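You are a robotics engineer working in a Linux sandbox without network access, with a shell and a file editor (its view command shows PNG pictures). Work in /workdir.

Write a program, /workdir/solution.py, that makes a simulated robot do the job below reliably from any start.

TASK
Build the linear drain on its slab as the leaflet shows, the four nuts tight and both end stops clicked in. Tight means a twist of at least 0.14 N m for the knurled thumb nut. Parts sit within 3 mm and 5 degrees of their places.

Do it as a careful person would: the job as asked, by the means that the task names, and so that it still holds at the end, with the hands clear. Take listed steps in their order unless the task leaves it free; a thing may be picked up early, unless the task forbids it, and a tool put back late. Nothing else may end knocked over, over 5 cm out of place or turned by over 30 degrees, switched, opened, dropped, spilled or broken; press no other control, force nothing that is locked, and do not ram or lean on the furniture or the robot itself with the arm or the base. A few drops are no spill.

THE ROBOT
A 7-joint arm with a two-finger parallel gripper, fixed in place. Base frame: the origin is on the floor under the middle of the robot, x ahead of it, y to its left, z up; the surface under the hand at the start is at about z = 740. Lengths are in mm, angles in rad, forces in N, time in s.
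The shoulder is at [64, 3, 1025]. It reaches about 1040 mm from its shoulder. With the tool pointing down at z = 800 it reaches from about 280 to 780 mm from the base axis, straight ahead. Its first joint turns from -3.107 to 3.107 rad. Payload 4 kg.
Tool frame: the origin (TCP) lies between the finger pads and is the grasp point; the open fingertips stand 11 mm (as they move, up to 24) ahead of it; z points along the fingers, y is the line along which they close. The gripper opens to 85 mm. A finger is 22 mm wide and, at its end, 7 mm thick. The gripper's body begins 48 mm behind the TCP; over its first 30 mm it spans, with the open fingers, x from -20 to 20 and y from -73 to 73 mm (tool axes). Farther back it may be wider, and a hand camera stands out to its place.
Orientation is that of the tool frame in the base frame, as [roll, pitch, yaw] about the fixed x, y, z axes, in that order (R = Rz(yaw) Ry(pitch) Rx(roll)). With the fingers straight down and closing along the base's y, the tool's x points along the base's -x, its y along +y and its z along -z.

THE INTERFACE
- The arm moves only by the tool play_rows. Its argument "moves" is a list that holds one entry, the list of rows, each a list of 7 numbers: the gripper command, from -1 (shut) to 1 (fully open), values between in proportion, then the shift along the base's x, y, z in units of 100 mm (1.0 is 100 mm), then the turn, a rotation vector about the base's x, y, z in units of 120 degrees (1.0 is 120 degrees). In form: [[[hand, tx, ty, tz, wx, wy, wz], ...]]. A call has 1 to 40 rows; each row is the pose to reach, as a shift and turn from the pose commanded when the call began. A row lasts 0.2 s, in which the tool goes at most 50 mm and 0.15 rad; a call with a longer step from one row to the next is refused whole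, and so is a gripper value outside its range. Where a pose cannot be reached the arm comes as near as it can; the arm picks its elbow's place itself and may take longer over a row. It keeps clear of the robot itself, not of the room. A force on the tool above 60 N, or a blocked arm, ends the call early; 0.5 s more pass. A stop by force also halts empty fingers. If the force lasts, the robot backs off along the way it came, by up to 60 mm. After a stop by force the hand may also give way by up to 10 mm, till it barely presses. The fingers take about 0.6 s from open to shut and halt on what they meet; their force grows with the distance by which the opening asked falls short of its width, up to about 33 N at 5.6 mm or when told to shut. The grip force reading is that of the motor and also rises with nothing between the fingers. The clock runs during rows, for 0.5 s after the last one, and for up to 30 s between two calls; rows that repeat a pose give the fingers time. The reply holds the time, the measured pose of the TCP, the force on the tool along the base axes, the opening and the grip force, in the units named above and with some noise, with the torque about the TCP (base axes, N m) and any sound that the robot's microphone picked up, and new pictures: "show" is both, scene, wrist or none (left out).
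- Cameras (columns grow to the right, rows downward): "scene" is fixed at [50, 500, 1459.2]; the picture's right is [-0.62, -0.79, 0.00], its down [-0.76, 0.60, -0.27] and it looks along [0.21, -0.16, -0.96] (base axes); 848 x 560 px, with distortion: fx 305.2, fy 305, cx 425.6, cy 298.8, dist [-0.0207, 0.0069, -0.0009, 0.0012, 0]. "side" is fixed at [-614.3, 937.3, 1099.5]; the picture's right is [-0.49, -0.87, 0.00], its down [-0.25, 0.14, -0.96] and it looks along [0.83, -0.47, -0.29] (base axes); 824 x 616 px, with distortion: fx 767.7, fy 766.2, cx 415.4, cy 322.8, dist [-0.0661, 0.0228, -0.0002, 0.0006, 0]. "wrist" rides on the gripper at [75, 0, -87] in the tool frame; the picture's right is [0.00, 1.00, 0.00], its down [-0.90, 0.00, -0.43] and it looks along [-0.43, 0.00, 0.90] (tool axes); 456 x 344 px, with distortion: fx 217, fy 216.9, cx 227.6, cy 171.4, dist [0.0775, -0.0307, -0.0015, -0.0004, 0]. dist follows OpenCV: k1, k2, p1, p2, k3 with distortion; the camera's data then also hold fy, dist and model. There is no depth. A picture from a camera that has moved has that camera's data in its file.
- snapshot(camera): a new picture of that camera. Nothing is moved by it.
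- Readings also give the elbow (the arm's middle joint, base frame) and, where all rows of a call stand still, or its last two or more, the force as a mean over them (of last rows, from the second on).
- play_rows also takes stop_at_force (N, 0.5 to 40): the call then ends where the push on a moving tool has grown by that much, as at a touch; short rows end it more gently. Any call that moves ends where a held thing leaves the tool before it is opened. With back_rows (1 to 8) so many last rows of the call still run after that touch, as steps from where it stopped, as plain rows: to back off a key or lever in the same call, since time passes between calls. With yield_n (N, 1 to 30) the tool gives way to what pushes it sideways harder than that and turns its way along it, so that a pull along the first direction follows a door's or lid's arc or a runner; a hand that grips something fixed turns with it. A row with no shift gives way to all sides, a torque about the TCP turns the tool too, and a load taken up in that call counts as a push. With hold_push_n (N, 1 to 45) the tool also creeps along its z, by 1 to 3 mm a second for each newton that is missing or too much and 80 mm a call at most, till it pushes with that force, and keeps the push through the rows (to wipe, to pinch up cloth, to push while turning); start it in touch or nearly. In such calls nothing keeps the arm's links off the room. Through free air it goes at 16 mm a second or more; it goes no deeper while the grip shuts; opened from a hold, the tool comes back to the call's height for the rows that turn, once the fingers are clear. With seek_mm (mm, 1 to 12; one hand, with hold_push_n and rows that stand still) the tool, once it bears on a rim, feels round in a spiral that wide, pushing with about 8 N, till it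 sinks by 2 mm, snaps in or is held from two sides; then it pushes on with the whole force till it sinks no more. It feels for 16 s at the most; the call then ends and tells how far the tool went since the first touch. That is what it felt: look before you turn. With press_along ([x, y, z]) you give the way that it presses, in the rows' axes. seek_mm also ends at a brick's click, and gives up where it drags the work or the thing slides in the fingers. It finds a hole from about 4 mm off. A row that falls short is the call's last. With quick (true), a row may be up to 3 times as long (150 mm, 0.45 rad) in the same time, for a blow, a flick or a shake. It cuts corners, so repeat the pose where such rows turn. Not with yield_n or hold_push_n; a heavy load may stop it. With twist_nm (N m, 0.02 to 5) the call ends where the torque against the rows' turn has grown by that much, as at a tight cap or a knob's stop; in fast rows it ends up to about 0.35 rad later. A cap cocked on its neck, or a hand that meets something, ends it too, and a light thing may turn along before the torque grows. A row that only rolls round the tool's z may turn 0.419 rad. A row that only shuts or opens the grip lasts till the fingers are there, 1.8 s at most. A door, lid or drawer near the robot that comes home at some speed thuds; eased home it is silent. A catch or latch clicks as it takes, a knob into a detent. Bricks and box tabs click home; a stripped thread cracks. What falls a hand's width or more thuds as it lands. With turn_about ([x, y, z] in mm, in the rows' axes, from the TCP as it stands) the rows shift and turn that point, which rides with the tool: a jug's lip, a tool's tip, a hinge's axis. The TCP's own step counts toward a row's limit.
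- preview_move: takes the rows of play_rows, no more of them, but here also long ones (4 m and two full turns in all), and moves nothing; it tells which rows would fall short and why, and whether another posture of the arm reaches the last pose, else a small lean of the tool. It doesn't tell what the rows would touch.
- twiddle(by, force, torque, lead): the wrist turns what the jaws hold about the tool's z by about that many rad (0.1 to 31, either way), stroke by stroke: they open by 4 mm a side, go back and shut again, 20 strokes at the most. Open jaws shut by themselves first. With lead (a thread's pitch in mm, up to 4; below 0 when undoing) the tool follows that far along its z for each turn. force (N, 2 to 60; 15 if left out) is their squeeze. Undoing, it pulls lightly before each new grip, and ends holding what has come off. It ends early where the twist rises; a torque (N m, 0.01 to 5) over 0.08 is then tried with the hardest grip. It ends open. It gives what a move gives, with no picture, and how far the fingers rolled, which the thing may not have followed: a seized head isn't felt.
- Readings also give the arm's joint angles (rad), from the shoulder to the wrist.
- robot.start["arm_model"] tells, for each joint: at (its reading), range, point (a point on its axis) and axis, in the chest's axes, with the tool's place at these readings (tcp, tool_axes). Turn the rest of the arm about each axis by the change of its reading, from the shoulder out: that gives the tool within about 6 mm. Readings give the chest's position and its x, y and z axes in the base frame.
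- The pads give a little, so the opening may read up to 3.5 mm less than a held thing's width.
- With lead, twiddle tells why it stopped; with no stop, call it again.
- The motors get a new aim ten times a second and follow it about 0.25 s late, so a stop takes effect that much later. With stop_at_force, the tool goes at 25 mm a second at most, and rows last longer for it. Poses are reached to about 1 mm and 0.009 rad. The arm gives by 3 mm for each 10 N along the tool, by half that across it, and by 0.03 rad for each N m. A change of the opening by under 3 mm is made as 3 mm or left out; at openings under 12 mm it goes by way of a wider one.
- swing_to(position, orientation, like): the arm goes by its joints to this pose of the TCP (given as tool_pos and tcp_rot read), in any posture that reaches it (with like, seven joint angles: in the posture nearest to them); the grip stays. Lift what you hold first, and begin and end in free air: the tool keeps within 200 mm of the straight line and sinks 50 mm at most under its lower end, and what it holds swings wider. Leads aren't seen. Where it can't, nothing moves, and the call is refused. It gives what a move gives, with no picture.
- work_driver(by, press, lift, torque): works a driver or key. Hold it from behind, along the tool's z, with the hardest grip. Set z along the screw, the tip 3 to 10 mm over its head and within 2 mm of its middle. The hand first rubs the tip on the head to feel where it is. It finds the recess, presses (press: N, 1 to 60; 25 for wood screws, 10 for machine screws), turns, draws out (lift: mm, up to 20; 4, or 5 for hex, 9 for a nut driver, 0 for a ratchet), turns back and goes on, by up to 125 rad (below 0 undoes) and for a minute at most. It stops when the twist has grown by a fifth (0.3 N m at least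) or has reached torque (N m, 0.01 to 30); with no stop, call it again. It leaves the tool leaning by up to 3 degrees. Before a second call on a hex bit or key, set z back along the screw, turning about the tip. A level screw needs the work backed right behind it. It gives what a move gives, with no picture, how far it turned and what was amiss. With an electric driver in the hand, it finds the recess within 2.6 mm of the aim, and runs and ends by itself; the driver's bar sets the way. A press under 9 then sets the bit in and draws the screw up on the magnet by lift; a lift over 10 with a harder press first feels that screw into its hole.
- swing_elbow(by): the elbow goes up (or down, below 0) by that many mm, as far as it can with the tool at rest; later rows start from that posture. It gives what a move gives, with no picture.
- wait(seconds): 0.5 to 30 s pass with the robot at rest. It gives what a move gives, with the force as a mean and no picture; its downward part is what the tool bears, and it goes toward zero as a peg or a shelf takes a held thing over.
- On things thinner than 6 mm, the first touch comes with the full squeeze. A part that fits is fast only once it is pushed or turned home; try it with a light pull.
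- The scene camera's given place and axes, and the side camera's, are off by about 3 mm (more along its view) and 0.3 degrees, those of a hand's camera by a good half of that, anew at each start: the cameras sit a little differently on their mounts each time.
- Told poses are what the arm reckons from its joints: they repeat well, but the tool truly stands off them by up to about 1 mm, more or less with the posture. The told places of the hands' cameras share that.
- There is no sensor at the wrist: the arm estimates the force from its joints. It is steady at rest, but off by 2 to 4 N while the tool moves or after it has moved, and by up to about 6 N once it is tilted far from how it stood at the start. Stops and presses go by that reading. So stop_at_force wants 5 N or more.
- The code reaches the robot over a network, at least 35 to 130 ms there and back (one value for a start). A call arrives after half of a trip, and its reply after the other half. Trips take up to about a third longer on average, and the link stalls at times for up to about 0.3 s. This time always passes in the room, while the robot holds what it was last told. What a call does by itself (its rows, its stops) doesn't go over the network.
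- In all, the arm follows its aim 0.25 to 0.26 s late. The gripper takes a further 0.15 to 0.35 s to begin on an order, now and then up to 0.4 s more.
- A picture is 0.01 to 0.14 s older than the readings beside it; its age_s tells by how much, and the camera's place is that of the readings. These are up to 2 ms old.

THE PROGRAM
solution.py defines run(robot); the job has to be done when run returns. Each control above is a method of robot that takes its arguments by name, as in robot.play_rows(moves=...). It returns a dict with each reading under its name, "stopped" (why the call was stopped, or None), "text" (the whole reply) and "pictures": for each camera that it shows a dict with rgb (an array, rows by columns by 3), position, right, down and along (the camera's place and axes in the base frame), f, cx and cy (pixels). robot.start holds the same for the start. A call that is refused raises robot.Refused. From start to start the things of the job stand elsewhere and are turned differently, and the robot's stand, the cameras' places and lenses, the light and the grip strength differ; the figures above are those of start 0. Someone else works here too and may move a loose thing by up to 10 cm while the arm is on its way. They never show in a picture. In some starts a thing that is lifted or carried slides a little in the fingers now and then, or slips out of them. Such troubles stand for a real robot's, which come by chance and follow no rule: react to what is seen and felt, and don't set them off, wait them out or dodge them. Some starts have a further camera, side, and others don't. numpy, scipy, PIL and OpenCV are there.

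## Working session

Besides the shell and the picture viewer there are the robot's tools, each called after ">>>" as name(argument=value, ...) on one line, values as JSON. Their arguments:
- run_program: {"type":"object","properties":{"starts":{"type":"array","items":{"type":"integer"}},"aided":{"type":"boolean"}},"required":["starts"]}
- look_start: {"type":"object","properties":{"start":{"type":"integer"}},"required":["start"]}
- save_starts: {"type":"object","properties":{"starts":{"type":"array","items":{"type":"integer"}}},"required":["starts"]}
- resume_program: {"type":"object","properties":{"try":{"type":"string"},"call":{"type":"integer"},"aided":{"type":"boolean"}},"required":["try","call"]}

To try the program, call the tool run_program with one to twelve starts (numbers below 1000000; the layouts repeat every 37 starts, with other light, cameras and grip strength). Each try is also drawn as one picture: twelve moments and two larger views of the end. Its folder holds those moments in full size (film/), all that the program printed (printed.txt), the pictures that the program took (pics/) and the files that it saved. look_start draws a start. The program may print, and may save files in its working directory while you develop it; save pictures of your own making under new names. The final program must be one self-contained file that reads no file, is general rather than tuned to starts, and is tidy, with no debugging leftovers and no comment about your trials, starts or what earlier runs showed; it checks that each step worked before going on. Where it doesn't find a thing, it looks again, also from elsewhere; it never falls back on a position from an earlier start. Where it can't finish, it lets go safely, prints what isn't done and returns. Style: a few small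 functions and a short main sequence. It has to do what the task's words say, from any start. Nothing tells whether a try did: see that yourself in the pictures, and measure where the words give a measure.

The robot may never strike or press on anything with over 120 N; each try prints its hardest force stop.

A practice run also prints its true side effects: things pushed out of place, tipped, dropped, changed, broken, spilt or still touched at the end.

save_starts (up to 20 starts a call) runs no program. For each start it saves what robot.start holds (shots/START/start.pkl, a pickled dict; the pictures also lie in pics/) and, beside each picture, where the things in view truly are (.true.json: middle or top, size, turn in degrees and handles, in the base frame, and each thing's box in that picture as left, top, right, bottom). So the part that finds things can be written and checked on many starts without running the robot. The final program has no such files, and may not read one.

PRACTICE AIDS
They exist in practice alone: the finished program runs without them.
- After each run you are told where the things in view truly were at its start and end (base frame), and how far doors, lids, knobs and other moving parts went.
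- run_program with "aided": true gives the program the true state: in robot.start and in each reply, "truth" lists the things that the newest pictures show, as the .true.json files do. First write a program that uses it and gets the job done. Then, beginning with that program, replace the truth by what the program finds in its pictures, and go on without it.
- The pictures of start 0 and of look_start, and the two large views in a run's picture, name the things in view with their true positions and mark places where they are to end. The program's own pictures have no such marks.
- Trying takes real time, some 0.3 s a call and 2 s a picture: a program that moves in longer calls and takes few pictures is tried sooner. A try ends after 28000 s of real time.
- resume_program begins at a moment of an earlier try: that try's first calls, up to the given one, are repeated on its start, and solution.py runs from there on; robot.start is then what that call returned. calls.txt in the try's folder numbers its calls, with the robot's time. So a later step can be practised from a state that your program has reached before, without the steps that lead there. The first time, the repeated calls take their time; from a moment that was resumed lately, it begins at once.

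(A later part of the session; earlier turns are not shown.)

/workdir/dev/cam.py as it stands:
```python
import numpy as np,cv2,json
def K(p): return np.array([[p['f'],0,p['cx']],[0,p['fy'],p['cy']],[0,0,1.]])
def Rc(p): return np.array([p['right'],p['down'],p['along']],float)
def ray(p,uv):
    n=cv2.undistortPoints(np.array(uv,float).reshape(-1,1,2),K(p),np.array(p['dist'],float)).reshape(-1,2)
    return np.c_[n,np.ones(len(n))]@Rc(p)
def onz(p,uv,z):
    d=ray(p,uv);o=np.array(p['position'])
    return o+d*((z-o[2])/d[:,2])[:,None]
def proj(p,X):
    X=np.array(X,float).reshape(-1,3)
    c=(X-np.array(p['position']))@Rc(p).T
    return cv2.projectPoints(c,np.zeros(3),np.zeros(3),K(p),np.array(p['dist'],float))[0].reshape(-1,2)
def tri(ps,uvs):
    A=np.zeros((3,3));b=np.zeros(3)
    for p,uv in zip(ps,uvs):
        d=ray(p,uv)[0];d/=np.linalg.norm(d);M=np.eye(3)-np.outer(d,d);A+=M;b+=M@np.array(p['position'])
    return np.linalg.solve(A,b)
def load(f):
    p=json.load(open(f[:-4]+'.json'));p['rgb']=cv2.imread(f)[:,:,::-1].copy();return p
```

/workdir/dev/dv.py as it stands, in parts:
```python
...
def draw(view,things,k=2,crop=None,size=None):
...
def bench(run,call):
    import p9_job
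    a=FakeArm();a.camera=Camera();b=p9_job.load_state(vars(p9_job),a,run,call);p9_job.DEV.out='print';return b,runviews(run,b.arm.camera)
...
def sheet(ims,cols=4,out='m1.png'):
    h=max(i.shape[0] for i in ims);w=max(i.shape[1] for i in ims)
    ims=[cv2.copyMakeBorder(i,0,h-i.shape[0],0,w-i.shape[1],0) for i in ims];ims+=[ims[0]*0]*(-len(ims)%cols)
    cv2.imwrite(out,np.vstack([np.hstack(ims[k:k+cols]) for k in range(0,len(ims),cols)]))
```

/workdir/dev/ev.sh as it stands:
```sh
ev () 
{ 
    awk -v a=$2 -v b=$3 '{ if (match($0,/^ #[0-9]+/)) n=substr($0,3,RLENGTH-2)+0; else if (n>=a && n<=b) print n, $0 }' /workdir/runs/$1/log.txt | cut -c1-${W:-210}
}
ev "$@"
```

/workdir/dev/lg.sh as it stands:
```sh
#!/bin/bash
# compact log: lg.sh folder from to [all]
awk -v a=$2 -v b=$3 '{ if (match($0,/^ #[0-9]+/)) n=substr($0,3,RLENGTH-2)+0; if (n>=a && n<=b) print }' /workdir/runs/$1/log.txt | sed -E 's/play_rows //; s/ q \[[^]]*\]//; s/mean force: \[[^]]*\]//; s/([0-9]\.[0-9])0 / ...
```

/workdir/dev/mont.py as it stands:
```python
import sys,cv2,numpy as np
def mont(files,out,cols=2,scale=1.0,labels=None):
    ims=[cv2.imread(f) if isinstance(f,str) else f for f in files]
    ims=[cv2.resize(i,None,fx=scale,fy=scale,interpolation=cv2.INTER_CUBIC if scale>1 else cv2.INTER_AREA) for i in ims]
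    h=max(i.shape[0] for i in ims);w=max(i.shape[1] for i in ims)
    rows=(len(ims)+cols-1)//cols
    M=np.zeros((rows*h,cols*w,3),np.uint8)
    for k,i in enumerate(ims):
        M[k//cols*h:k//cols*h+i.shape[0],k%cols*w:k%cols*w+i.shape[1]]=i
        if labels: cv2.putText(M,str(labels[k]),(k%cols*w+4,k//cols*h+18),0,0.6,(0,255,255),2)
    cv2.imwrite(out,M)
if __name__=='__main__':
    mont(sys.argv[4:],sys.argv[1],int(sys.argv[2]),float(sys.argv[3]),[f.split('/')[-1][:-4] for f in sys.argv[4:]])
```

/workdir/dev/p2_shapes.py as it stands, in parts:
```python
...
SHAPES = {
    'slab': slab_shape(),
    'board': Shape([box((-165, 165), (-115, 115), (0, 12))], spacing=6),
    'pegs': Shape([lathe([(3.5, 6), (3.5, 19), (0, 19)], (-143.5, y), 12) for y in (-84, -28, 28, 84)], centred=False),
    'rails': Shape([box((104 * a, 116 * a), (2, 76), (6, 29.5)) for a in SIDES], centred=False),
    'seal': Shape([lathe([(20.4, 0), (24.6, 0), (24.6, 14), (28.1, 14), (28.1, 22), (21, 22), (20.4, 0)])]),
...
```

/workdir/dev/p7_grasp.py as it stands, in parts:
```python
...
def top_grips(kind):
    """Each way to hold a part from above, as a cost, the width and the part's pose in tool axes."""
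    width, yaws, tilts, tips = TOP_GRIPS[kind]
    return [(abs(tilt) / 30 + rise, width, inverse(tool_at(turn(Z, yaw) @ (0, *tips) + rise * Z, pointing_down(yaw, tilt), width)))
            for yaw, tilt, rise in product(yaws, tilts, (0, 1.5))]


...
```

View /workdir/dev/m1.png

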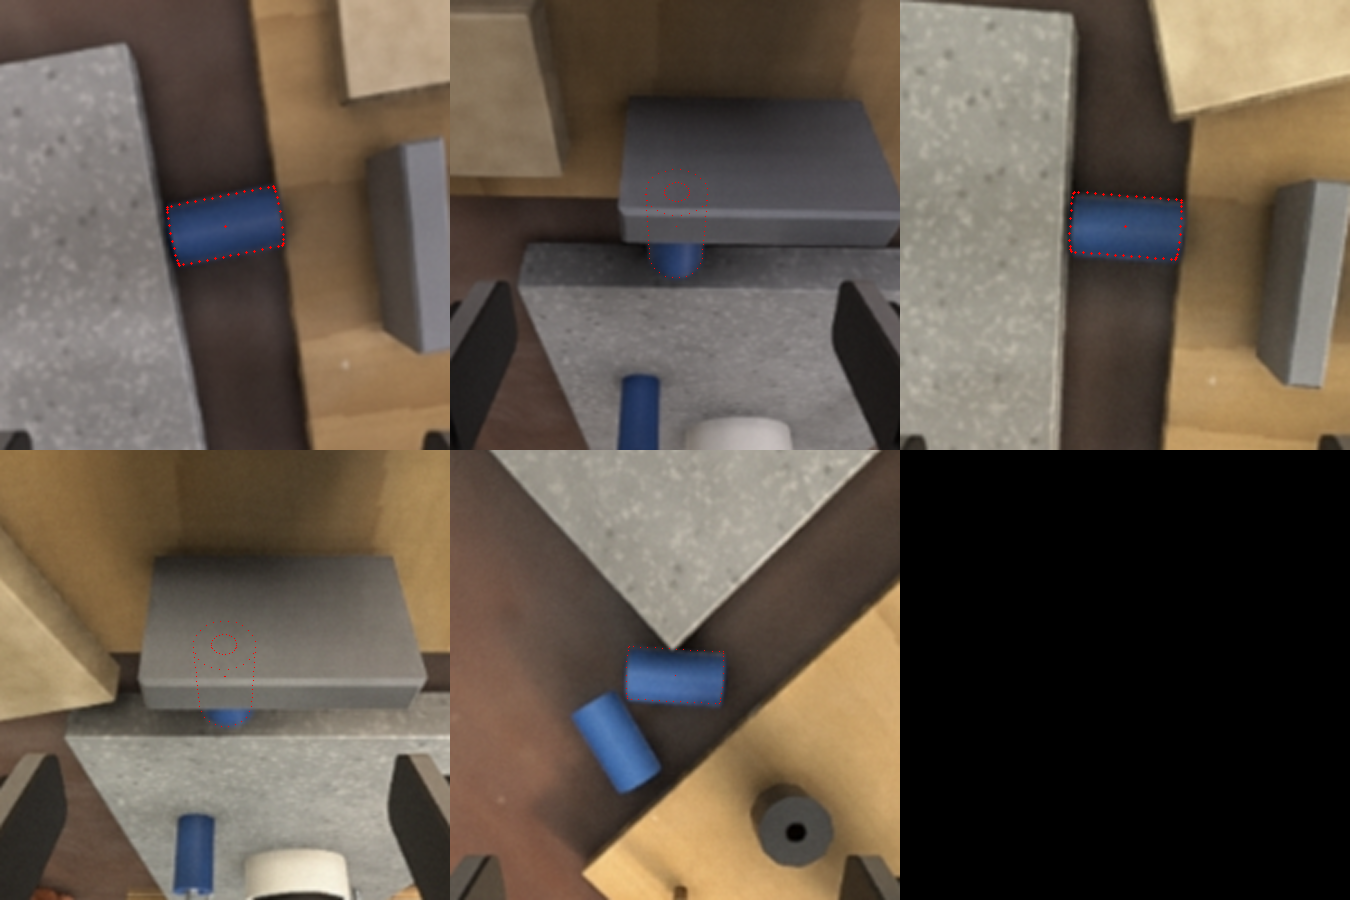

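```bash
cd /workdir/dev; cat > last.sh <<'E'
#!/bin/bash
# events from the first 'building <KIND' on
n=$(awk -v k="building <$2" '{ if (match($0,/^ #[0-9]+/)) n=substr($0,3,RLENGTH-2)+0; else if (index($0,k)==1) {print n; exit} }' /workdir/runs/$1/log.txt)
bash ev.sh $1 $n ${3:-9999} | grep -v -e found -e refit -e heard | sed -E 's/z\[-?0\. -?0\. 1\.\] //'
E
chmod +x last.sh; for s in 79 81; do echo == $s; W=150 ./last.sh 020_start$s carrier; done
```

```text
== 79
471 building <carrier [146.2 677.3 757.1] x47.0 s0.91> 0.19 60 60 47.05 135.51
479 held carrier [0.05 -0.17 2.52 0.91] 0.81 [-1.97 -0.1 2.92 1.25] 0.80
479 host [1.62 0.86 -0.01 -0.02] 0.35 366.46
481 lowered [-0.24 -0.13 -1.14]
485 inspected carrier [-1.17 -0.52 -0.69 -0.11] 0.96
488 pressed 0.35
492 pressed 1.01
493 STATE 493 built 17 loose 3 cpu 109
495 building <strip [628.3 375.3 758.8] x45.3 s1.12> 0.14 53 53 45.34 135.38
503 held strip [0.36 -0.1 0.06 0.31] 0.74 [0.36 -0.1 0.06 0.31] 0.74
503 host [-0.05 -0.04 0.07 -0.17] 0.59 515.80
505 lowered [0.13 0.44 0.92]
509 inspected strip [-1.75 0.74 0.12 -0.27] 1.00
512 pressed 1.32
513 STATE 513 built 18 loose 2 cpu 110
515 building <strip [681.3 322.3 758.8] x45.3 s1.11> 0.52 53 53 45.34 135.40
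523 held strip [0.32 -0.06 1.02 -0.66] 0.57 [0.32 -0.06 1.02 -0.66] 0.57
523 host [-0.35 -0.33 0.13 -0.06] 0.62 488.00
525 lowered [-0.06 0.22 0.22]
529 inspected strip [-0.93 0.85 0.07 -0.08] 1.01
532 pressed 0.68
533 STATE 533 built 19 loose 1 cpu 111
535 building <strip [575.1 428.1 758.8] x45.4 s1.12> 0.12 53 53 45.37 135.38
543 held strip [0.54 0.02 -0.3 0.97] 0.64 [0.54 0.02 -0.3 0.97] 0.64
543 host [1.34 -0.67 0.03 -0.05] 0.42 248.82
545 lowered [0.56 -0.09 12.38]
546 sought [-1.14 -0.19 0.98]
550 inspected strip [-0.93 0.09 0.12 0.63] 0.98
553 pressed 1.76
554 MISHAP the strip is not fast in its seat
556 building <strip [267.2 580.3 829.3] x-44.0 s0.97> 0.60 53 53 135.98 135.38
564 held strip [0.31 -0.02 -0.55 1.75] 0.61 [0.31 -0.02 -0.55 1.75] 0.61
564 host [0.65 -1.26 0.02 0.26] 0.58 284.53
566 lowered [0.4 0.43 12.08]
567 sought [-1. 0.93 1.98]
571 inspected strip [-0.93 -0.03 0.07 0.6] 0.92
574 pressed 1.86
575 MISHAP the strip is not fast in its seat
577 building <strip [267.3 580.3 829.2] x-43.9 s0.93> 1.26 53 53 136.08 135.38
585 held strip [0.56 0.03 -1.27 1.67] 0.66 [0.56 0.03 -1.27 1.67] 0.66
585 host [1.06 -1.15 0.02 0.1] 0.49 257.96
587 lowered [0.1 0.35 12.68]
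588 sought [-3.7 2.35 3.48]
589 short [0.5 2.05 5.12]
591 held strip [-0.48 -0.11 -0.87 1.41] 0.67 [-0.27 -0.12 -0.78 2.34] 0.69
591 host [0.7 -1.33 0.03 0.09] 0.60 281.42
593 lowered [-0.44 0.37 2.86]
597 inspected strip [0.11 -0.65 0.25 0.33] 0.98
600 pressed 1.56
601 STATE 601 built 20 loose 0 cpu 115
== 81
463 building <carrier [213.7 591. 756.5] x45.0 s0.97> 0.19 60 60 45.01 134.82
471 held carrier [0.02 0.1 1.39 -0.03] 0.75 [0.02 0.09 1.43 0.] 0.75
471 host [-0.26 -0.31 -0.01 -0.03] 0.48 440.23
473 lowered [-0.66 0.69 1.75]
477 inspected carrier [2.76 -1.86 0.1 0.49] 0.86
480 pressed 5.98
481 short [-0.55 0.15 4.25]
481 MISHAP the carrier is not fast in its seat
483 building <carrier [400. 448.4 825.6] x-44.7 s0.84> 0.33 60 60 135.28 134.79
491 held carrier [0.07 0.51 0.33 -2.04] 0.74 [-0. 0.04 2.67 -0.14] 0.61
491 host [0.16 0.27 -0.01 -0.] 0.51 413.75
493 lowered [0.46 -0.55 1.31]
497 inspected carrier [-0.24 1.14 -0.73 -0.22] 0.99
500 pressed -0.32
501 short [0.12 -0.12 4.52]
504 pressed -0.17
505 short [-0.34 0.2 4.19]
505 STATE 505 built 17 loose 3 cpu 78
507 building <strip [648.2 356.5 758.2] x44.9 s1.12> 0.35 53 53 44.90 134.57
515 held strip [-1.08 0. -0.25 0.2] 0.75 [-1.18 -0.01 -0.09 0.08] 0.75
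515 host [0.37 0.37 0.04 0.01] 0.58 466.47
517 lowered [0.13 0.41 5.27]
518 sought [0.73 -0.19 0.77]
520 short [-1.55 2.2 4.1]
522 inspected strip [1.04 -0.42 0.19 0.42] 0.98
525 pressed 0.49
526 STATE 526 built 18 loose 2 cpu 79
528 turning <strip [784.4 219. 756.2] z[0.19 -0.19 0.96] x137.3 s1.14> 35.46 39 46 tool [0.68 0.73 0.01 0.37 -0.33 -0.87] <strip [576. 210.9 791.8] z[
536 held strip [0.83 0.04 0.95 -0.09] 0.58 [5.49 0.02 11.96 12.58] 0.93
541 building <strip [701.1 303.3 758.1] x44.9 s1.12> 0.54 53 53 44.92 134.58
549 held strip [0.07 0.13 -1.58 -0.69] 0.66 [-1.52 0.04 -0.95 0.88] 0.77
549 host [1.29 1.27 -0.07 0.05] 0.54 328.00
551 lowered [-0.24 -0.26 3.01]
552 sought [-2.14 -3.46 3.51]
555 held strip [0.66 0.06 -1.52 0.63] 0.91 [-0.8 0.08 -1.79 1.04] 0.95
555 host [-0.74 -0.73 0.02 0.16] 0.58 296.00
557 lowered [0.2 -0.22 4.69]
558 sought [1.4 -0.62 4.39]
561 held strip [-0.17 -0.13 0.49 -0.02] 0.69 [-2.16 0.18 2.1 0.18] 0.84
561 host [0.54 0.53 -0.05 0.05] 0.56 356.00
563 lowered [0.46 -0.33 12.41]
564 sought [4.36 -0.73 5.21]
565 MISHAP the strip does not go into its seat
568 held strip [0.59 0.02 0.97 1.04] 0.66 [2.12 0.12 0.55 -0.62] 0.79
573 building <strip [657. 179.4 765.] z[0.14 0.08 0.99] x-1.8 s1.09> 0.41 53 53 -1.75 134.57
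581 held strip [0.95 0.13 -0.33 0.22] 0.64 [-2.71 0.1 -0.58 -0.21] 0.75
581 host [0.9 0.88 -0.06 0.03] 0.56 244.00
583 lowered [0.2 0.22 5.27]
584 sought [-1. 0.22 1.67]
588 inspected strip [1.37 -0.76 0.35 0.59] 1.03
591 pressed 0.20
592 STATE 592 built 19 loose 1 cpu 83
596 building <strip [592.9 186.9 758.1] x121.4 s1.08> 0.25 53 53 -58.64 134.57
605 held strip [1.94 -0.05 -0.58 0.93] 0.56 [-1.98 -0.01 -0.68 0.64] 0.69
605 host [-1.04 0.73 -0.02 0.13] 0.51 147.34
607 lowered [-0.3 -0.15 5.39]
608 sought [1.3 -0.55 0.69]
610 short [2.15 -0.7 4.75]
612 inspected strip [0.35 -0.38 0.18 0.55] 0.86
615 pressed 0.48
616 STATE 616 built 20 loose 0 cpu 85
```

```bash
cd /workdir/dev; for s in 85 76; do echo == $s; W=130 ./last.sh 020_start$s carrier; done; for s in 75 77 78 82 83 84; do echo -n "$s: "; W=130 ./last.sh 020_start$s carrier | grep -e pressed -e inspected | sed -E 's/^[0-9]+ //; s/inspected [a-z]+//; s/pressed/p/' | tr '\n' ' '; echo; done
```

```text
== 85
413 building <carrier [183.7 721. 756.6] x45.2 s0.98> 2.26 60 60 45.24 133.97
421 held carrier [0.13 -0.1 -0.42 -0.02] 0.86 [0.02 0.12 3.83 0.67] 0.85
421 host [0.31 0.1 -0.06 -0.06] 0.73 452.39
423 lowered [0.28 -0.35 1.32]
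427 inspected carrier [-0.54 -0.71 -0.4 0.01] 1.00
430 pressed -0.20
431 short [0.18 0.07 3.84]
434 pressed -0.61
435 short [-0.44 -0.03 3.58]
435 STATE 435 built 17 loose 3 cpu 71
437 building <strip [592.7 467.7 758.1] x119.5 s1.09> 1.15 53 53 119.48 133.93
445 held strip [0.04 -0.04 -0.89 1.69] 0.81 [0.04 -0.04 -0.89 1.69] 0.81
445 host [0.36 0.34 0.06 0.04] 0.55 433.29
447 lowered [0.25 0.07 2.54]
451 inspected strip [-0.38 0.42 0.16 0.12] 1.07
454 pressed 0.05
455 short [0.15 0.08 3.68]
455 STATE 455 built 18 loose 2 cpu 72
457 building <strip [717.7 356.5 758.2] x45.2 s1.10> 0.87 53 53 45.21 133.92
465 held strip [0.1 -0.21 -0.34 0.25] 0.88 [0.1 -0.21 -0.34 0.25] 0.88
465 host [1.28 1.08 -0.07 0.05] 0.77 334.62
467 lowered [-0.08 0.03 4.21]
468 sought [1.92 -0.47 1.91]
472 inspected strip [1.53 -0. 0.16 0.95] 0.99
475 pressed 0.16
476 short [-0.28 -0.32 4.63]
476 STATE 476 built 19 loose 1 cpu 73
478 building <strip [664.7 409.6 758.2] x45.1 s1.10> 0.48 53 53 45.11 133.92
486 held strip [0.07 -0.13 -0.02 0.5] 0.75 [0.13 -0.05 -0.13 0.25] 0.73
486 host [0.43 -0.11 -0. 0.07] 0.49 184.26
488 lowered [-0.01 0.27 12.12]
489 sought [-2.21 2.87 2.72]
493 inspected strip [-2.57 2.05 0.01 1.21] 0.92
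496 pressed 2.04
497 MISHAP the strip is not fast in its seat
499 building <strip [300.9 619.9 835.] z[-0.01 -0. 1.] x-45.4 s1.02> 0.64 53 53 134.64 133.93
507 held strip [1.5 0.07 -0.56 -0.87] 0.60 [-1.73 -0.13 0.01 3.2] 0.78
507 host [0.65 -0.3 0. 0.08] 0.44 230.92
509 lowered [0.08 0.24 10.3]
510 sought [-4.52 1.84 2.4]
514 inspected strip [-2.21 2.58 -0.03 0.74] 0.73
517 pressed 4.54
518 short [-0.25 0.1 3.25]
518 MISHAP the strip is not fast in its seat
520 building <strip [300.5 619.8 836.7] x-45.4 s0.92> 0.32 53 53 134.56 133.93
525 MISHAP the strip is not in the fingers
529 building <strip [297.9 622.3 846.2] x-45.2 s0.94> 0.61 53 53 -45.18 133.93
531 MISHAP the strip has moved
533 inspected strip [-2.56 2.47 0.07 1.06] 0.93
535 inspected strip [-2.56 1.94 0. 0.73] 0.89
538 pressed 2.24
539 short [-0.37 0.49 3.18]
539 MISHAP the strip is not fast in its seat
541 building <strip [301.7 620.5 834.7] z[-0.01 0.01 1.] x-45.2 s1.07> 1.70 53 53 -45.16 133.93
549 held strip [-0.74 -0.11 0.2 0.34] 0.77 [-0.7 -0.11 0.12 0.39] 0.77
549 host [0.6 0.24 0.01 0.08] 0.49 223.08
551 lowered [-0.09 0.14 11.04]
552 sought [-1.89 2.74 1.84]
556 inspected strip [-2.45 2.52 0.07 0.15] 0.89
558 inspected strip [-2.59 2.27 0. 0.8] 0.95
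561 pressed 1.74
562 MISHAP the strip is not fast in its seat
564 building <strip [301.3 620.8 829.3] x-46.0 s0.97> 0.72 53 53 134.01 133.93
572 held strip [1.21 0.14 -0.25 -1.12] 0.56 [-1.09 -0.09 -1.64 4.64] 0.79
572 host [0.58 0.35 0.02 0.03] 0.58 251.98
574 lowered [-0.51 0.19 10.83]
575 sought [-2.21 2.39 1.83]
579 inspected strip [-2.37 2.59 0.06 -0.1] 0.92
581 inspected strip [-2.47 2.08 -0.02 0.77] 0.97
584 pressed 1.84
585 short [-0.33 -0.19 4.04]
585 MISHAP the strip is not fast in its seat
587 building <strip [301. 620.2 835.] z[-0.03 -0. 1.] x-46.4 s1.05> 0.68 53 53 133.58 133.93
595 held strip [-0.57 -0.25 0.93 -0.86] 0.77 [-0.57 -0.25 0.93 -0.86] 0.77
595 host [0.66 -0.12 0.01 0.07] 0.58 236.39
597 lowered [-0.25 0.22 14.08]
598 sought [-2.65 2.82 3.48]
601 held strip [-0.19 -0.24 0.88 1.24] 0.80 [-0.19 -0.24 0.88 1.24] 0.80
601 host [1.06 -0.29 0.01 0.04] 0.56 219.82
603 lowered [-0.06 0.59 11.32]
604 sought [-3.46 0.09 4.72]
607 held strip [0.39 -0.05 0.04 0.16] 0.75 [0.39 -0.05 0.04 0.16] 0.75
607 host [0.7 0.21 0.01 -0.07] 0.51 225.69
609 lowered [-0.18 0.47 11.29]
610 sought [-1.68 1.67 2.19]
614 inspected strip [-0.56 0.72 0.1 -0.05] 0.90
617 pressed 1.94
618 short [-0.41 0.02 3.08]
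618 MISHAP the strip is not fast in its seat
620 building <strip [304.3 618. 829.3] x-46.3 s0.88> 2.39 53 53 -46.31 133.93
628 held strip [-1.29 -0.21 -0.59 -0.9] 0.60 [-4.2 0.01 -4.59 -4.81] 0.82
628 host [1.12 -0.2 0.02 -0.05] 0.54 208.89
630 lowered [-0.41 0.68 15.54]
631 sought [-4.11 1.88 7.04]
634 held strip [-0.24 -0.21 -0.28 0.41] 0.84 [-0.24 -0.21 -0.28 0.41] 0.84
634 host [0.87 0.49 0.01 -0.06] 0.68 184.70
636 lowered [-0.35 0.62 14.53]
637 sought [-4.05 1.72 7.73]
640 held strip [0.18 0.18 -0.35 0.24] 0.89 [0.18 0.18 -0.35 0.24] 0.89
640 host [1.49 0.44 0.02 -0.13] 0.49 216.72
642 lowered [-0.26 0.49 15.]
643 sought [-3.06 1.59 3.]
644 MISHAP the strip does not go into its seat
647 held strip [-0.39 -0.09 0.52 0.35] 0.69 [-0.39 -0.09 0.52 0.35] 0.69
652 building <strip [118.5 690.2 758.2] x90.1 s1.07> 0.60 53 53 90.14 133.92
660 held strip [0.01 -0.09 0.03 1.02] 0.82 [-0.36 -0.09 -3.14 -6.66] 0.89
660 host [0.43 0.06 0. 0.05] 0.50 200.24
662 lowered [0.3 -0. 9.8]
663 sought [-0.9 0.6 0.1]
665 short [5.05 -1.9 5.95]
667 inspected strip [-1.55 1.57 0.17 -0.03] 1.01
670 pressed -0.46
671 short [0.09 0.59 5.38]
671 STATE 671 built 20 loose 0 cpu 86
== 76
389 building <carrier [33.3 636.8 756.6] x45.0 s0.93> 0.19 60 60 45.02 134.96
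397 held carrier [0.02 -0.02 2.06 0.67] 0.81 [0. -0.22 3.52 -0.39] 0.80
397 host [1.17 1.12 -0.03 -0.08] 0.45 289.76
399 lowered [0.08 0.01 -1.16]
403 inspected carrier [0.6 -1.42 -0.64 0.24] 0.98
406 pressed 0.08
407 short [-0.2 0.04 3.28]
410 pressed 0.05
411 STATE 411 built 17 loose 3 cpu 82
413 building <strip [506.8 426.6 758.3] x44.9 s1.12> 0.11 53 53 44.90 135.12
421 held strip [-0.1 0.07 -1.29 2.1] 0.85 [-1.62 0.04 1.2 0.28] 0.76
421 host [0.51 0.5 0.06 -0.14] 0.54 462.74
423 lowered [0.33 0.31 2.96]
427 inspected strip [0.26 -0.12 0.14 -0.36] 0.97
430 pressed 0.50
431 STATE 431 built 18 loose 2 cpu 83
433 building <strip [612.5 320.3 758.3] x44.9 s1.09> 0.15 53 53 44.90 135.12
441 held strip [-0.31 0.04 0.21 0.45] 0.80 [-0.31 0.04 0.21 0.45] 0.80
441 host [1.04 1.05 0.02 0.06] 0.57 280.00
443 lowered [-0.14 -0.39 0.43]
447 inspected strip [-0.21 -0.05 0.14 -0.25] 1.00
450 pressed 0.62
451 STATE 451 built 19 loose 1 cpu 84
453 building <strip [559.7 373.2 758.3] x44.8 s1.10> 0.11 53 53 44.83 135.12
461 held strip [0.16 -0.03 -1.66 1.88] 0.79 [0.19 -0.05 -1.86 1.75] 0.79
461 host [0.3 0.2 -0. -0.07] 0.47 247.45
463 lowered [0.36 0.57 2.75]
467 inspected strip [0.66 0.16 0.11 0.53] 1.02
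470 pressed 0.78
471 STATE 471 built 20 loose 0 cpu 85
75:  [-0.95 0.03 -0.76 0.42] 0.88 p -0.49 p -0.43  [-0.05 -0.01 -0.08 0.72] 0.87 p 0.11  [-0.83 0.58 -0.1 0.41] 1.02 p -0.01  [0.91 -0.69 -0. -0.38] 0.98 p 0.02 
77:  [0.55 -0.62 -0.73 0.1] 0.96 p 0.16 p -0.19  [-0.04 0.69 0.16 -0.02] 1.02 p 0.71  [-0.46 0.16 -0.04 -0.52] 1.03 p 1.00  [0.02 0. 0.07 0.54] 1.05 p 0.42 
78:  [-0.1 0.3 -0.85 -0.12] 1.00 p 0.40 p 0.45  [-0.91 0.61 -0.15 -0.26] 1.05 p 1.18  [0.26 0.03 -0.04 0.56] 1.00 p 1.25  [0.67 0.07 -0.07 -0.07] 1.09 p 1.31 
82:  [-0.39 -0.15 -0.55 0.16] 0.89 p 0.65 p 0.99  [-0.27 0.46 0.02 0.98] 0.91 p 1.42  [-0.53 0.21 -0.07 0.09] 1.00 p 0.88  [0.55 0.49 0.22 -0.01] 0.96 p 1.27 
83:  [-0.45 -0.29 -0.87 -0.04] 0.99 p 0.24 p 0.43  [-0.76 0.19 0.09 -0.08] 1.02 p 1.15  [0.16 -0.11 0.28 -0.01] 1.02 p 0.99  [0.27 -0.77 -0.09 -0.1] 1.03 p 1.11 
84:  [0.41 0.05 -0.5 -0.03] 0.99 p -0.13 p -0.08  [-0.56 -0.16 0.09 -0.04] 1.07 p 0.34  [0.27 0.86 0.4 0.18] 1.03 p 0.48  [0.21 -0.04 0.15 0.18] 1.03 p 0.31 
```

```bash
cd /workdir/dev; cat > t29.py <<'E'
from dv import *
from p9_job import *
ims=[]
for run,st,c in (('020_start79',493,485),('020_start79',601,597),('020_start81',616,612),('020_start85',None,None)):
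    if st is None: st=int(sorted(glob.glob(f'/workdir/runs/{run}/state*'))[-1][-8:-4])
    b,V=bench(run,st);c=c or max(V);car=[t for t in b.built if t.kind=='carrier'][0]
    ims.append(draw(V[c],[(t.shape,t.pose) for t in b.built if t.kind in('carrier',)],2)[60:460,60:860])
sheet(ims,2)
E
python3 t29.py; ls /workdir/start0/pics /workdir/start0; cat /workdir/shots/0/pics/*scene*.true.json 2>/dev/null | head -c 1500
```

```text
/workdir/start0:
pics

/workdir/start0/pics:
000_scene.json
000_scene.png
000_side.json
000_side.png
000_wrist.json
000_wrist.png
{"time_s": 0.0, "things": [{"name": "outlet seal", "centre": [312.0, 330.0, 763.0], "size": [55.0, 55.0, 22.0], "yaw": 62.0, "tilt": 0, "foot_top_z": [752.0, 774.0], "box": [401, 240, 425, 263]}, {"name": "height sleeve", "centre": [231.0, 237.0, 768.0], "size": [17.0, 17.0, 32.0], "yaw": 31.0, "tilt": 0, "foot_top_z": [752.0, 784.0], "box": [459, 248, 468, 260]}, {"name": "height sleeve", "centre": [282.0, 209.0, 768.0], "size": [17.0, 17.0, 32.0], "yaw": -45.0, "tilt": 0, "foot_top_z": [752.0, 784.0], "box": [455, 226, 464, 239]}, {"name": "height sleeve", "centre": [305.0, 170.0, 768.0], "size": [17.0, 17.0, 32.0], "yaw": -62.0, "tilt": 0, "foot_top_z": [752.0, 784.0], "box": [461, 212, 470, 225]}, {"name": "height sleeve", "centre": [368.0, 113.0, 768.0], "size": [17.0, 17.0, 32.0], "yaw": 87.0, "tilt": 0, "foot_top_z": [752.0, 784.0], "box": [463, 183, 470, 196]}, {"name": "drain channel", "centre": [-81.0, 747.0, 779.0], "size": [280.0, 136.0, 47.0], "yaw": 43.0, "tilt": 0, "foot_top_z": [756.0, 803.0], "box": [287, 471, 440, 567]}, {"name": "support bridge", "centre": [451.0, 298.0, 766.0], "size": [16.0, 51.0, 28.0], "yaw": -45.0, "tilt": 0, "foot_top_z": [752.0, 779.0], "box": [379, 199, 401, 213]}, {"name": "support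 bridge", "centre": [520.0, 234.0, 760.0], "size": [16.0, 51.0, 28.0], "yaw": 90.0, "tilt": 17, "foot_top_z": [740.0, 781.0], "box": [386, 166, 403, 186]}, {"name": "odour trap", "centre": [382.0, 269.0, 765.0], "size": [43.0, 43.0, 27.0], "yaw": -45.0, "
```

View /workdir/dev/m1.png

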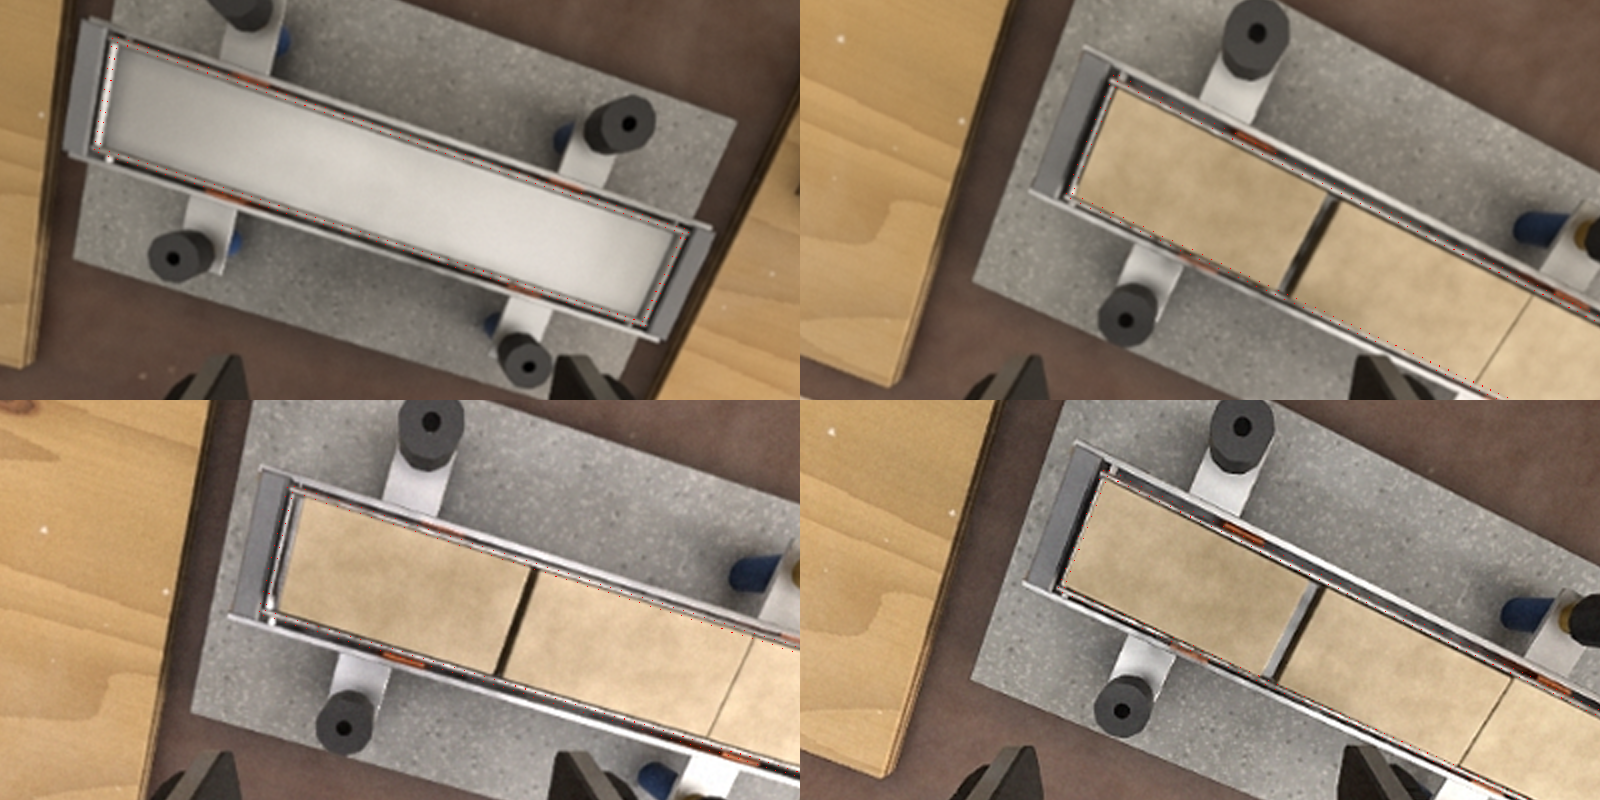

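```bash
cd /workdir/dev; cat > t30.py <<'E'
from dv import *
from p9_job import *
ims=[]
held=top_grips('strip')[0][2]
for run,st,cs in (('020_start81',616,(515,549,581,605)),('020_start76',471,(421,441)),('020_start79',601,(503,523))):
    b,V=bench(run,st)
    for c in cs:
        v=V[c];ims.append(draw(v,[(SHAPES['strip'],v.tool@held)],2)[230:630,256:656])
sheet(ims,4)
E
python3 t30.py; python3 -c "
from PIL import Image
im=Image.open('/workdir/runs/020_start79/film.png');print(im.size)"; ls /workdir/runs/020_start79/film
```

```text
(1280, 1000)
00_0s.png
01_49s.png
02_134s.png
03_202s.png
04_282s.png
05_391s.png
06_483s.png
07_855s.png
08_1247s.png
09_1542s.png
10_1804s.png
11_2039s.png
```

View /workdir/dev/m1.png

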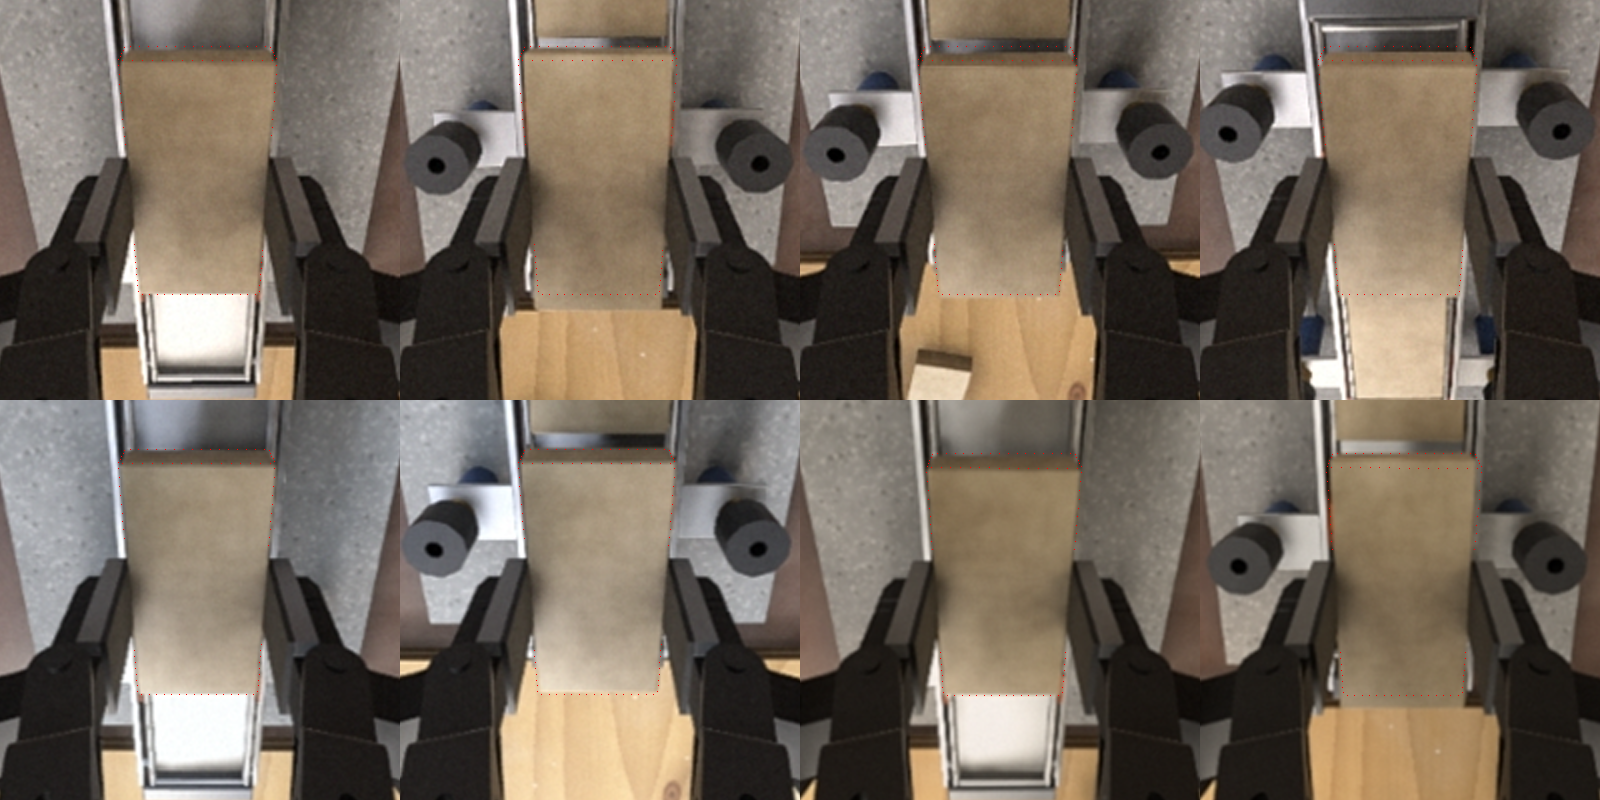

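View /workdir/runs/020_start79/film.png

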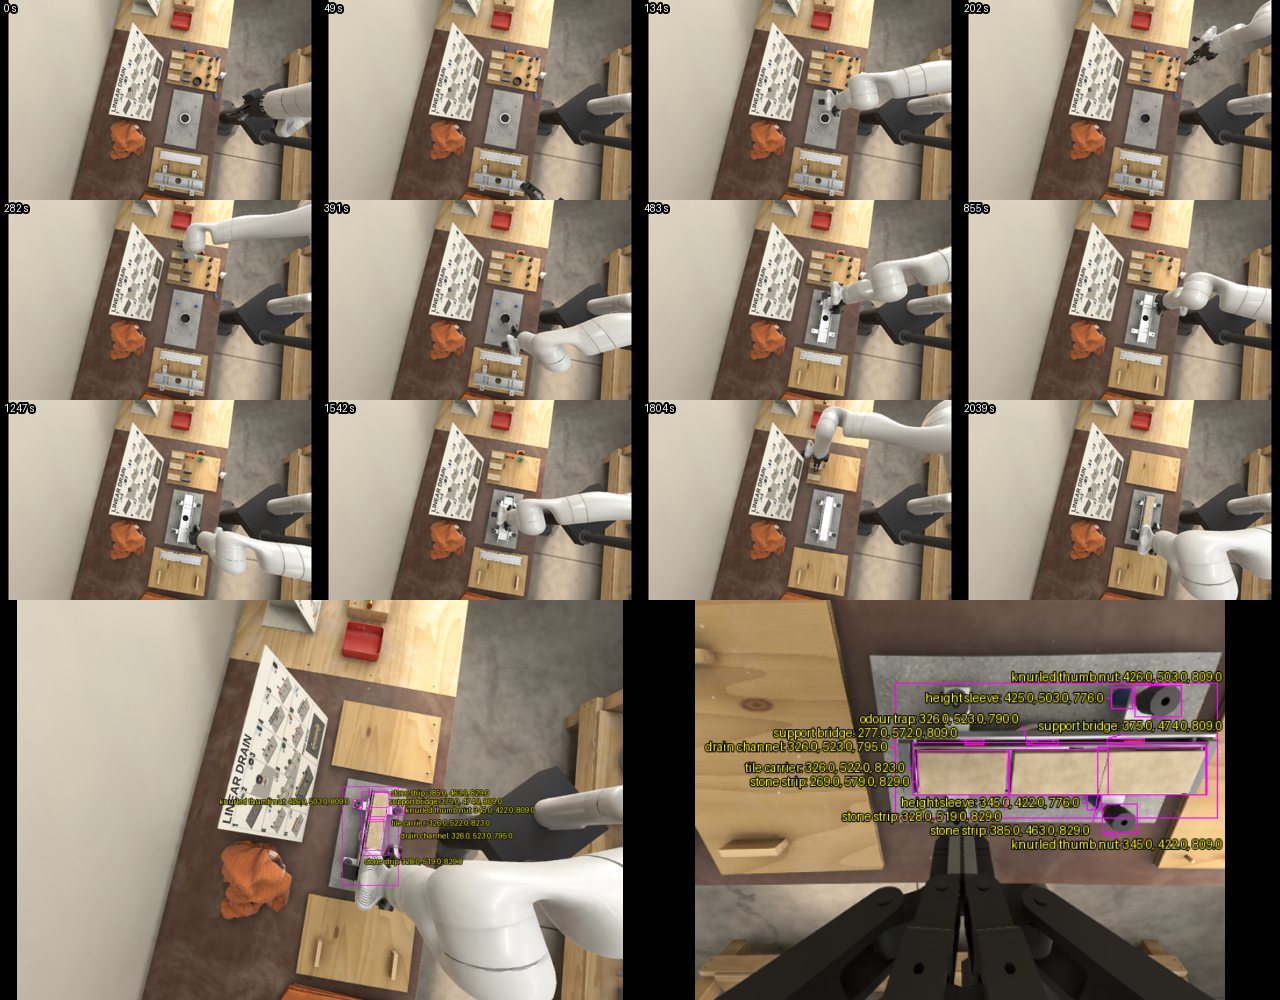

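```bash
cd /workdir/dev; for s in 77 85; do echo == $s; n=$(awk '{ if (match($0,/^ #[0-9]+/)) n=substr($0,3,RLENGTH-2)+0; else if (index($0,"MISHAP the nut is not fast")==1) {print n; exit} }' /workdir/runs/020_start$s/log.txt); W=260 ./lg.sh 020_start$s $((n-21)) $((n+12)) | grep -v -e found | grep -v '^ #[0-9]* t' | sed -E "s/'force': 15, 'torque': 0.22, //; s/ F \[[^]]*\]//"; done
```

```text
== 77
 #265 {'stop_at_force': 6} t1137.2 [189.1 506.5 849.] w 22.9 g 29.2 stopped in row 6: the force on the tool changed by as much as was asked STOP
lowered [-0.5 -0.22 11.]
 #266 {'hold_push_n': 10, 'seek_mm': 3, 'press_along': [0, 0, -1]} t1145.3 [188.4 505.8 844.] w 22.9 g 29.8  | the tool went since the first touch: [-0.3, -0.5, -0.3] | stopped in row 10: it sank and bears again, or is held from two sides; th
sought [-1.2 -0.92 6.]
inspected nut [0.09 -1.61 1.06 -0.] 0.79
heard 
 #273 {'stop_at_force': 6} t1178.4 [189.1 507.4 841.3] w 34.4 g 0.0 
 #281 {'stop_at_force': 6} t1366.7 [188.8 507.3 842.7] w 34.0 g 0.0 
MISHAP the nut is not fast in its seat
refit <nut [188.3 505. 812.6] z[-0. 0. 1.] x-45.0 s0.79> [-0.79 -0.61 -1.45 -0.07 -0.02 -0.]
building <nut [188.3 505. 812.6] z[-0. 0. 1.] x-45.0 s0.79> 0.13 36 36 60.02 60.02
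refit <nut [188.3 504.7 812.4] z[0. -0. 1.] x-46.2 s0.92> [0.08 -0.27 -0.13 0. 0. -1.17]
refit <nut [188.4 504.9 812.6] z[-0. 0. 1.] x-46.1 s0.91> [0.01 0.16 0.21 -0. -0. 0.06]
 #291 {'stop_at_force': 8} t1462.4 [188.6 504.8 841.5] w 36.3 g 0.1 
held nut [0.24 0.01 0.52 -0.93] 0.59 [0.04 0.09 0.04 -7.88] 0.67
host [-0.78 0.62 0.02 -0.22] 0.35 362.43
 #297 {'stop_at_force': 6} t1470.9 [186.5 508.6 844.1] w 21.1 g 29.9 stopped in row 8: the force on the tool changed by as much as was asked STOP
lowered [-1.43 0.97 4.61]
== 85
held nut [-0.34 0.19 -0.57 0.61] 0.87 [-2.01 0.05 1.47 -0.14] 0.78
host [-0.13 -0.28 0.01 -0.02] 0.83 364.20
 #170 {'stop_at_force': 6} t570.7 [380.7 458.8 844.7] w 22.8 g 35.7 stopped in row 8: the force on the tool changed by as much as was asked STOP
lowered [-0.49 -0.05 6.5]
inspected nut [-0.64 -0.17 2.36 0.] 0.97
heard 
 #177 {'stop_at_force': 6} t602.7 [381.1 458.8 840.5] w 34.4 g 0.1 
 #185 {'stop_at_force': 6} t795.8 [381. 458.5 841.9] w 34.0 g 0.1 
MISHAP the nut is not fast in its seat
refit <nut [377. 455.6 813.5] z[-0. 0. 1.] x-44.8 s0.92> [-3.36 -2.66 -1.16 -0.11 -0.2 0.01]
building <nut [377. 455.6 813.5] z[-0. 0. 1.] x-44.8 s0.92> 0.11 36 36 30.2 60.18
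refit <nut [377.4 455.6 812.7] z[0. -0. 1.] x-44.2 s0.98> [0.4 0.08 -0.74 0. 0. 0.63]
refit <nut [377.1 455.5 812.2] z[-0. 0. 1.] x-42.6 s1.01> [-0.33 -0.14 -0.56 -0. -0. 1.57]
 #195 {'stop_at_force': 8} t892.2 [377. 455.8 841.3] w 36.4 g 0.0 
short [2.41 0.1 10.22]
MISHAP the nut is not in the fingers
```

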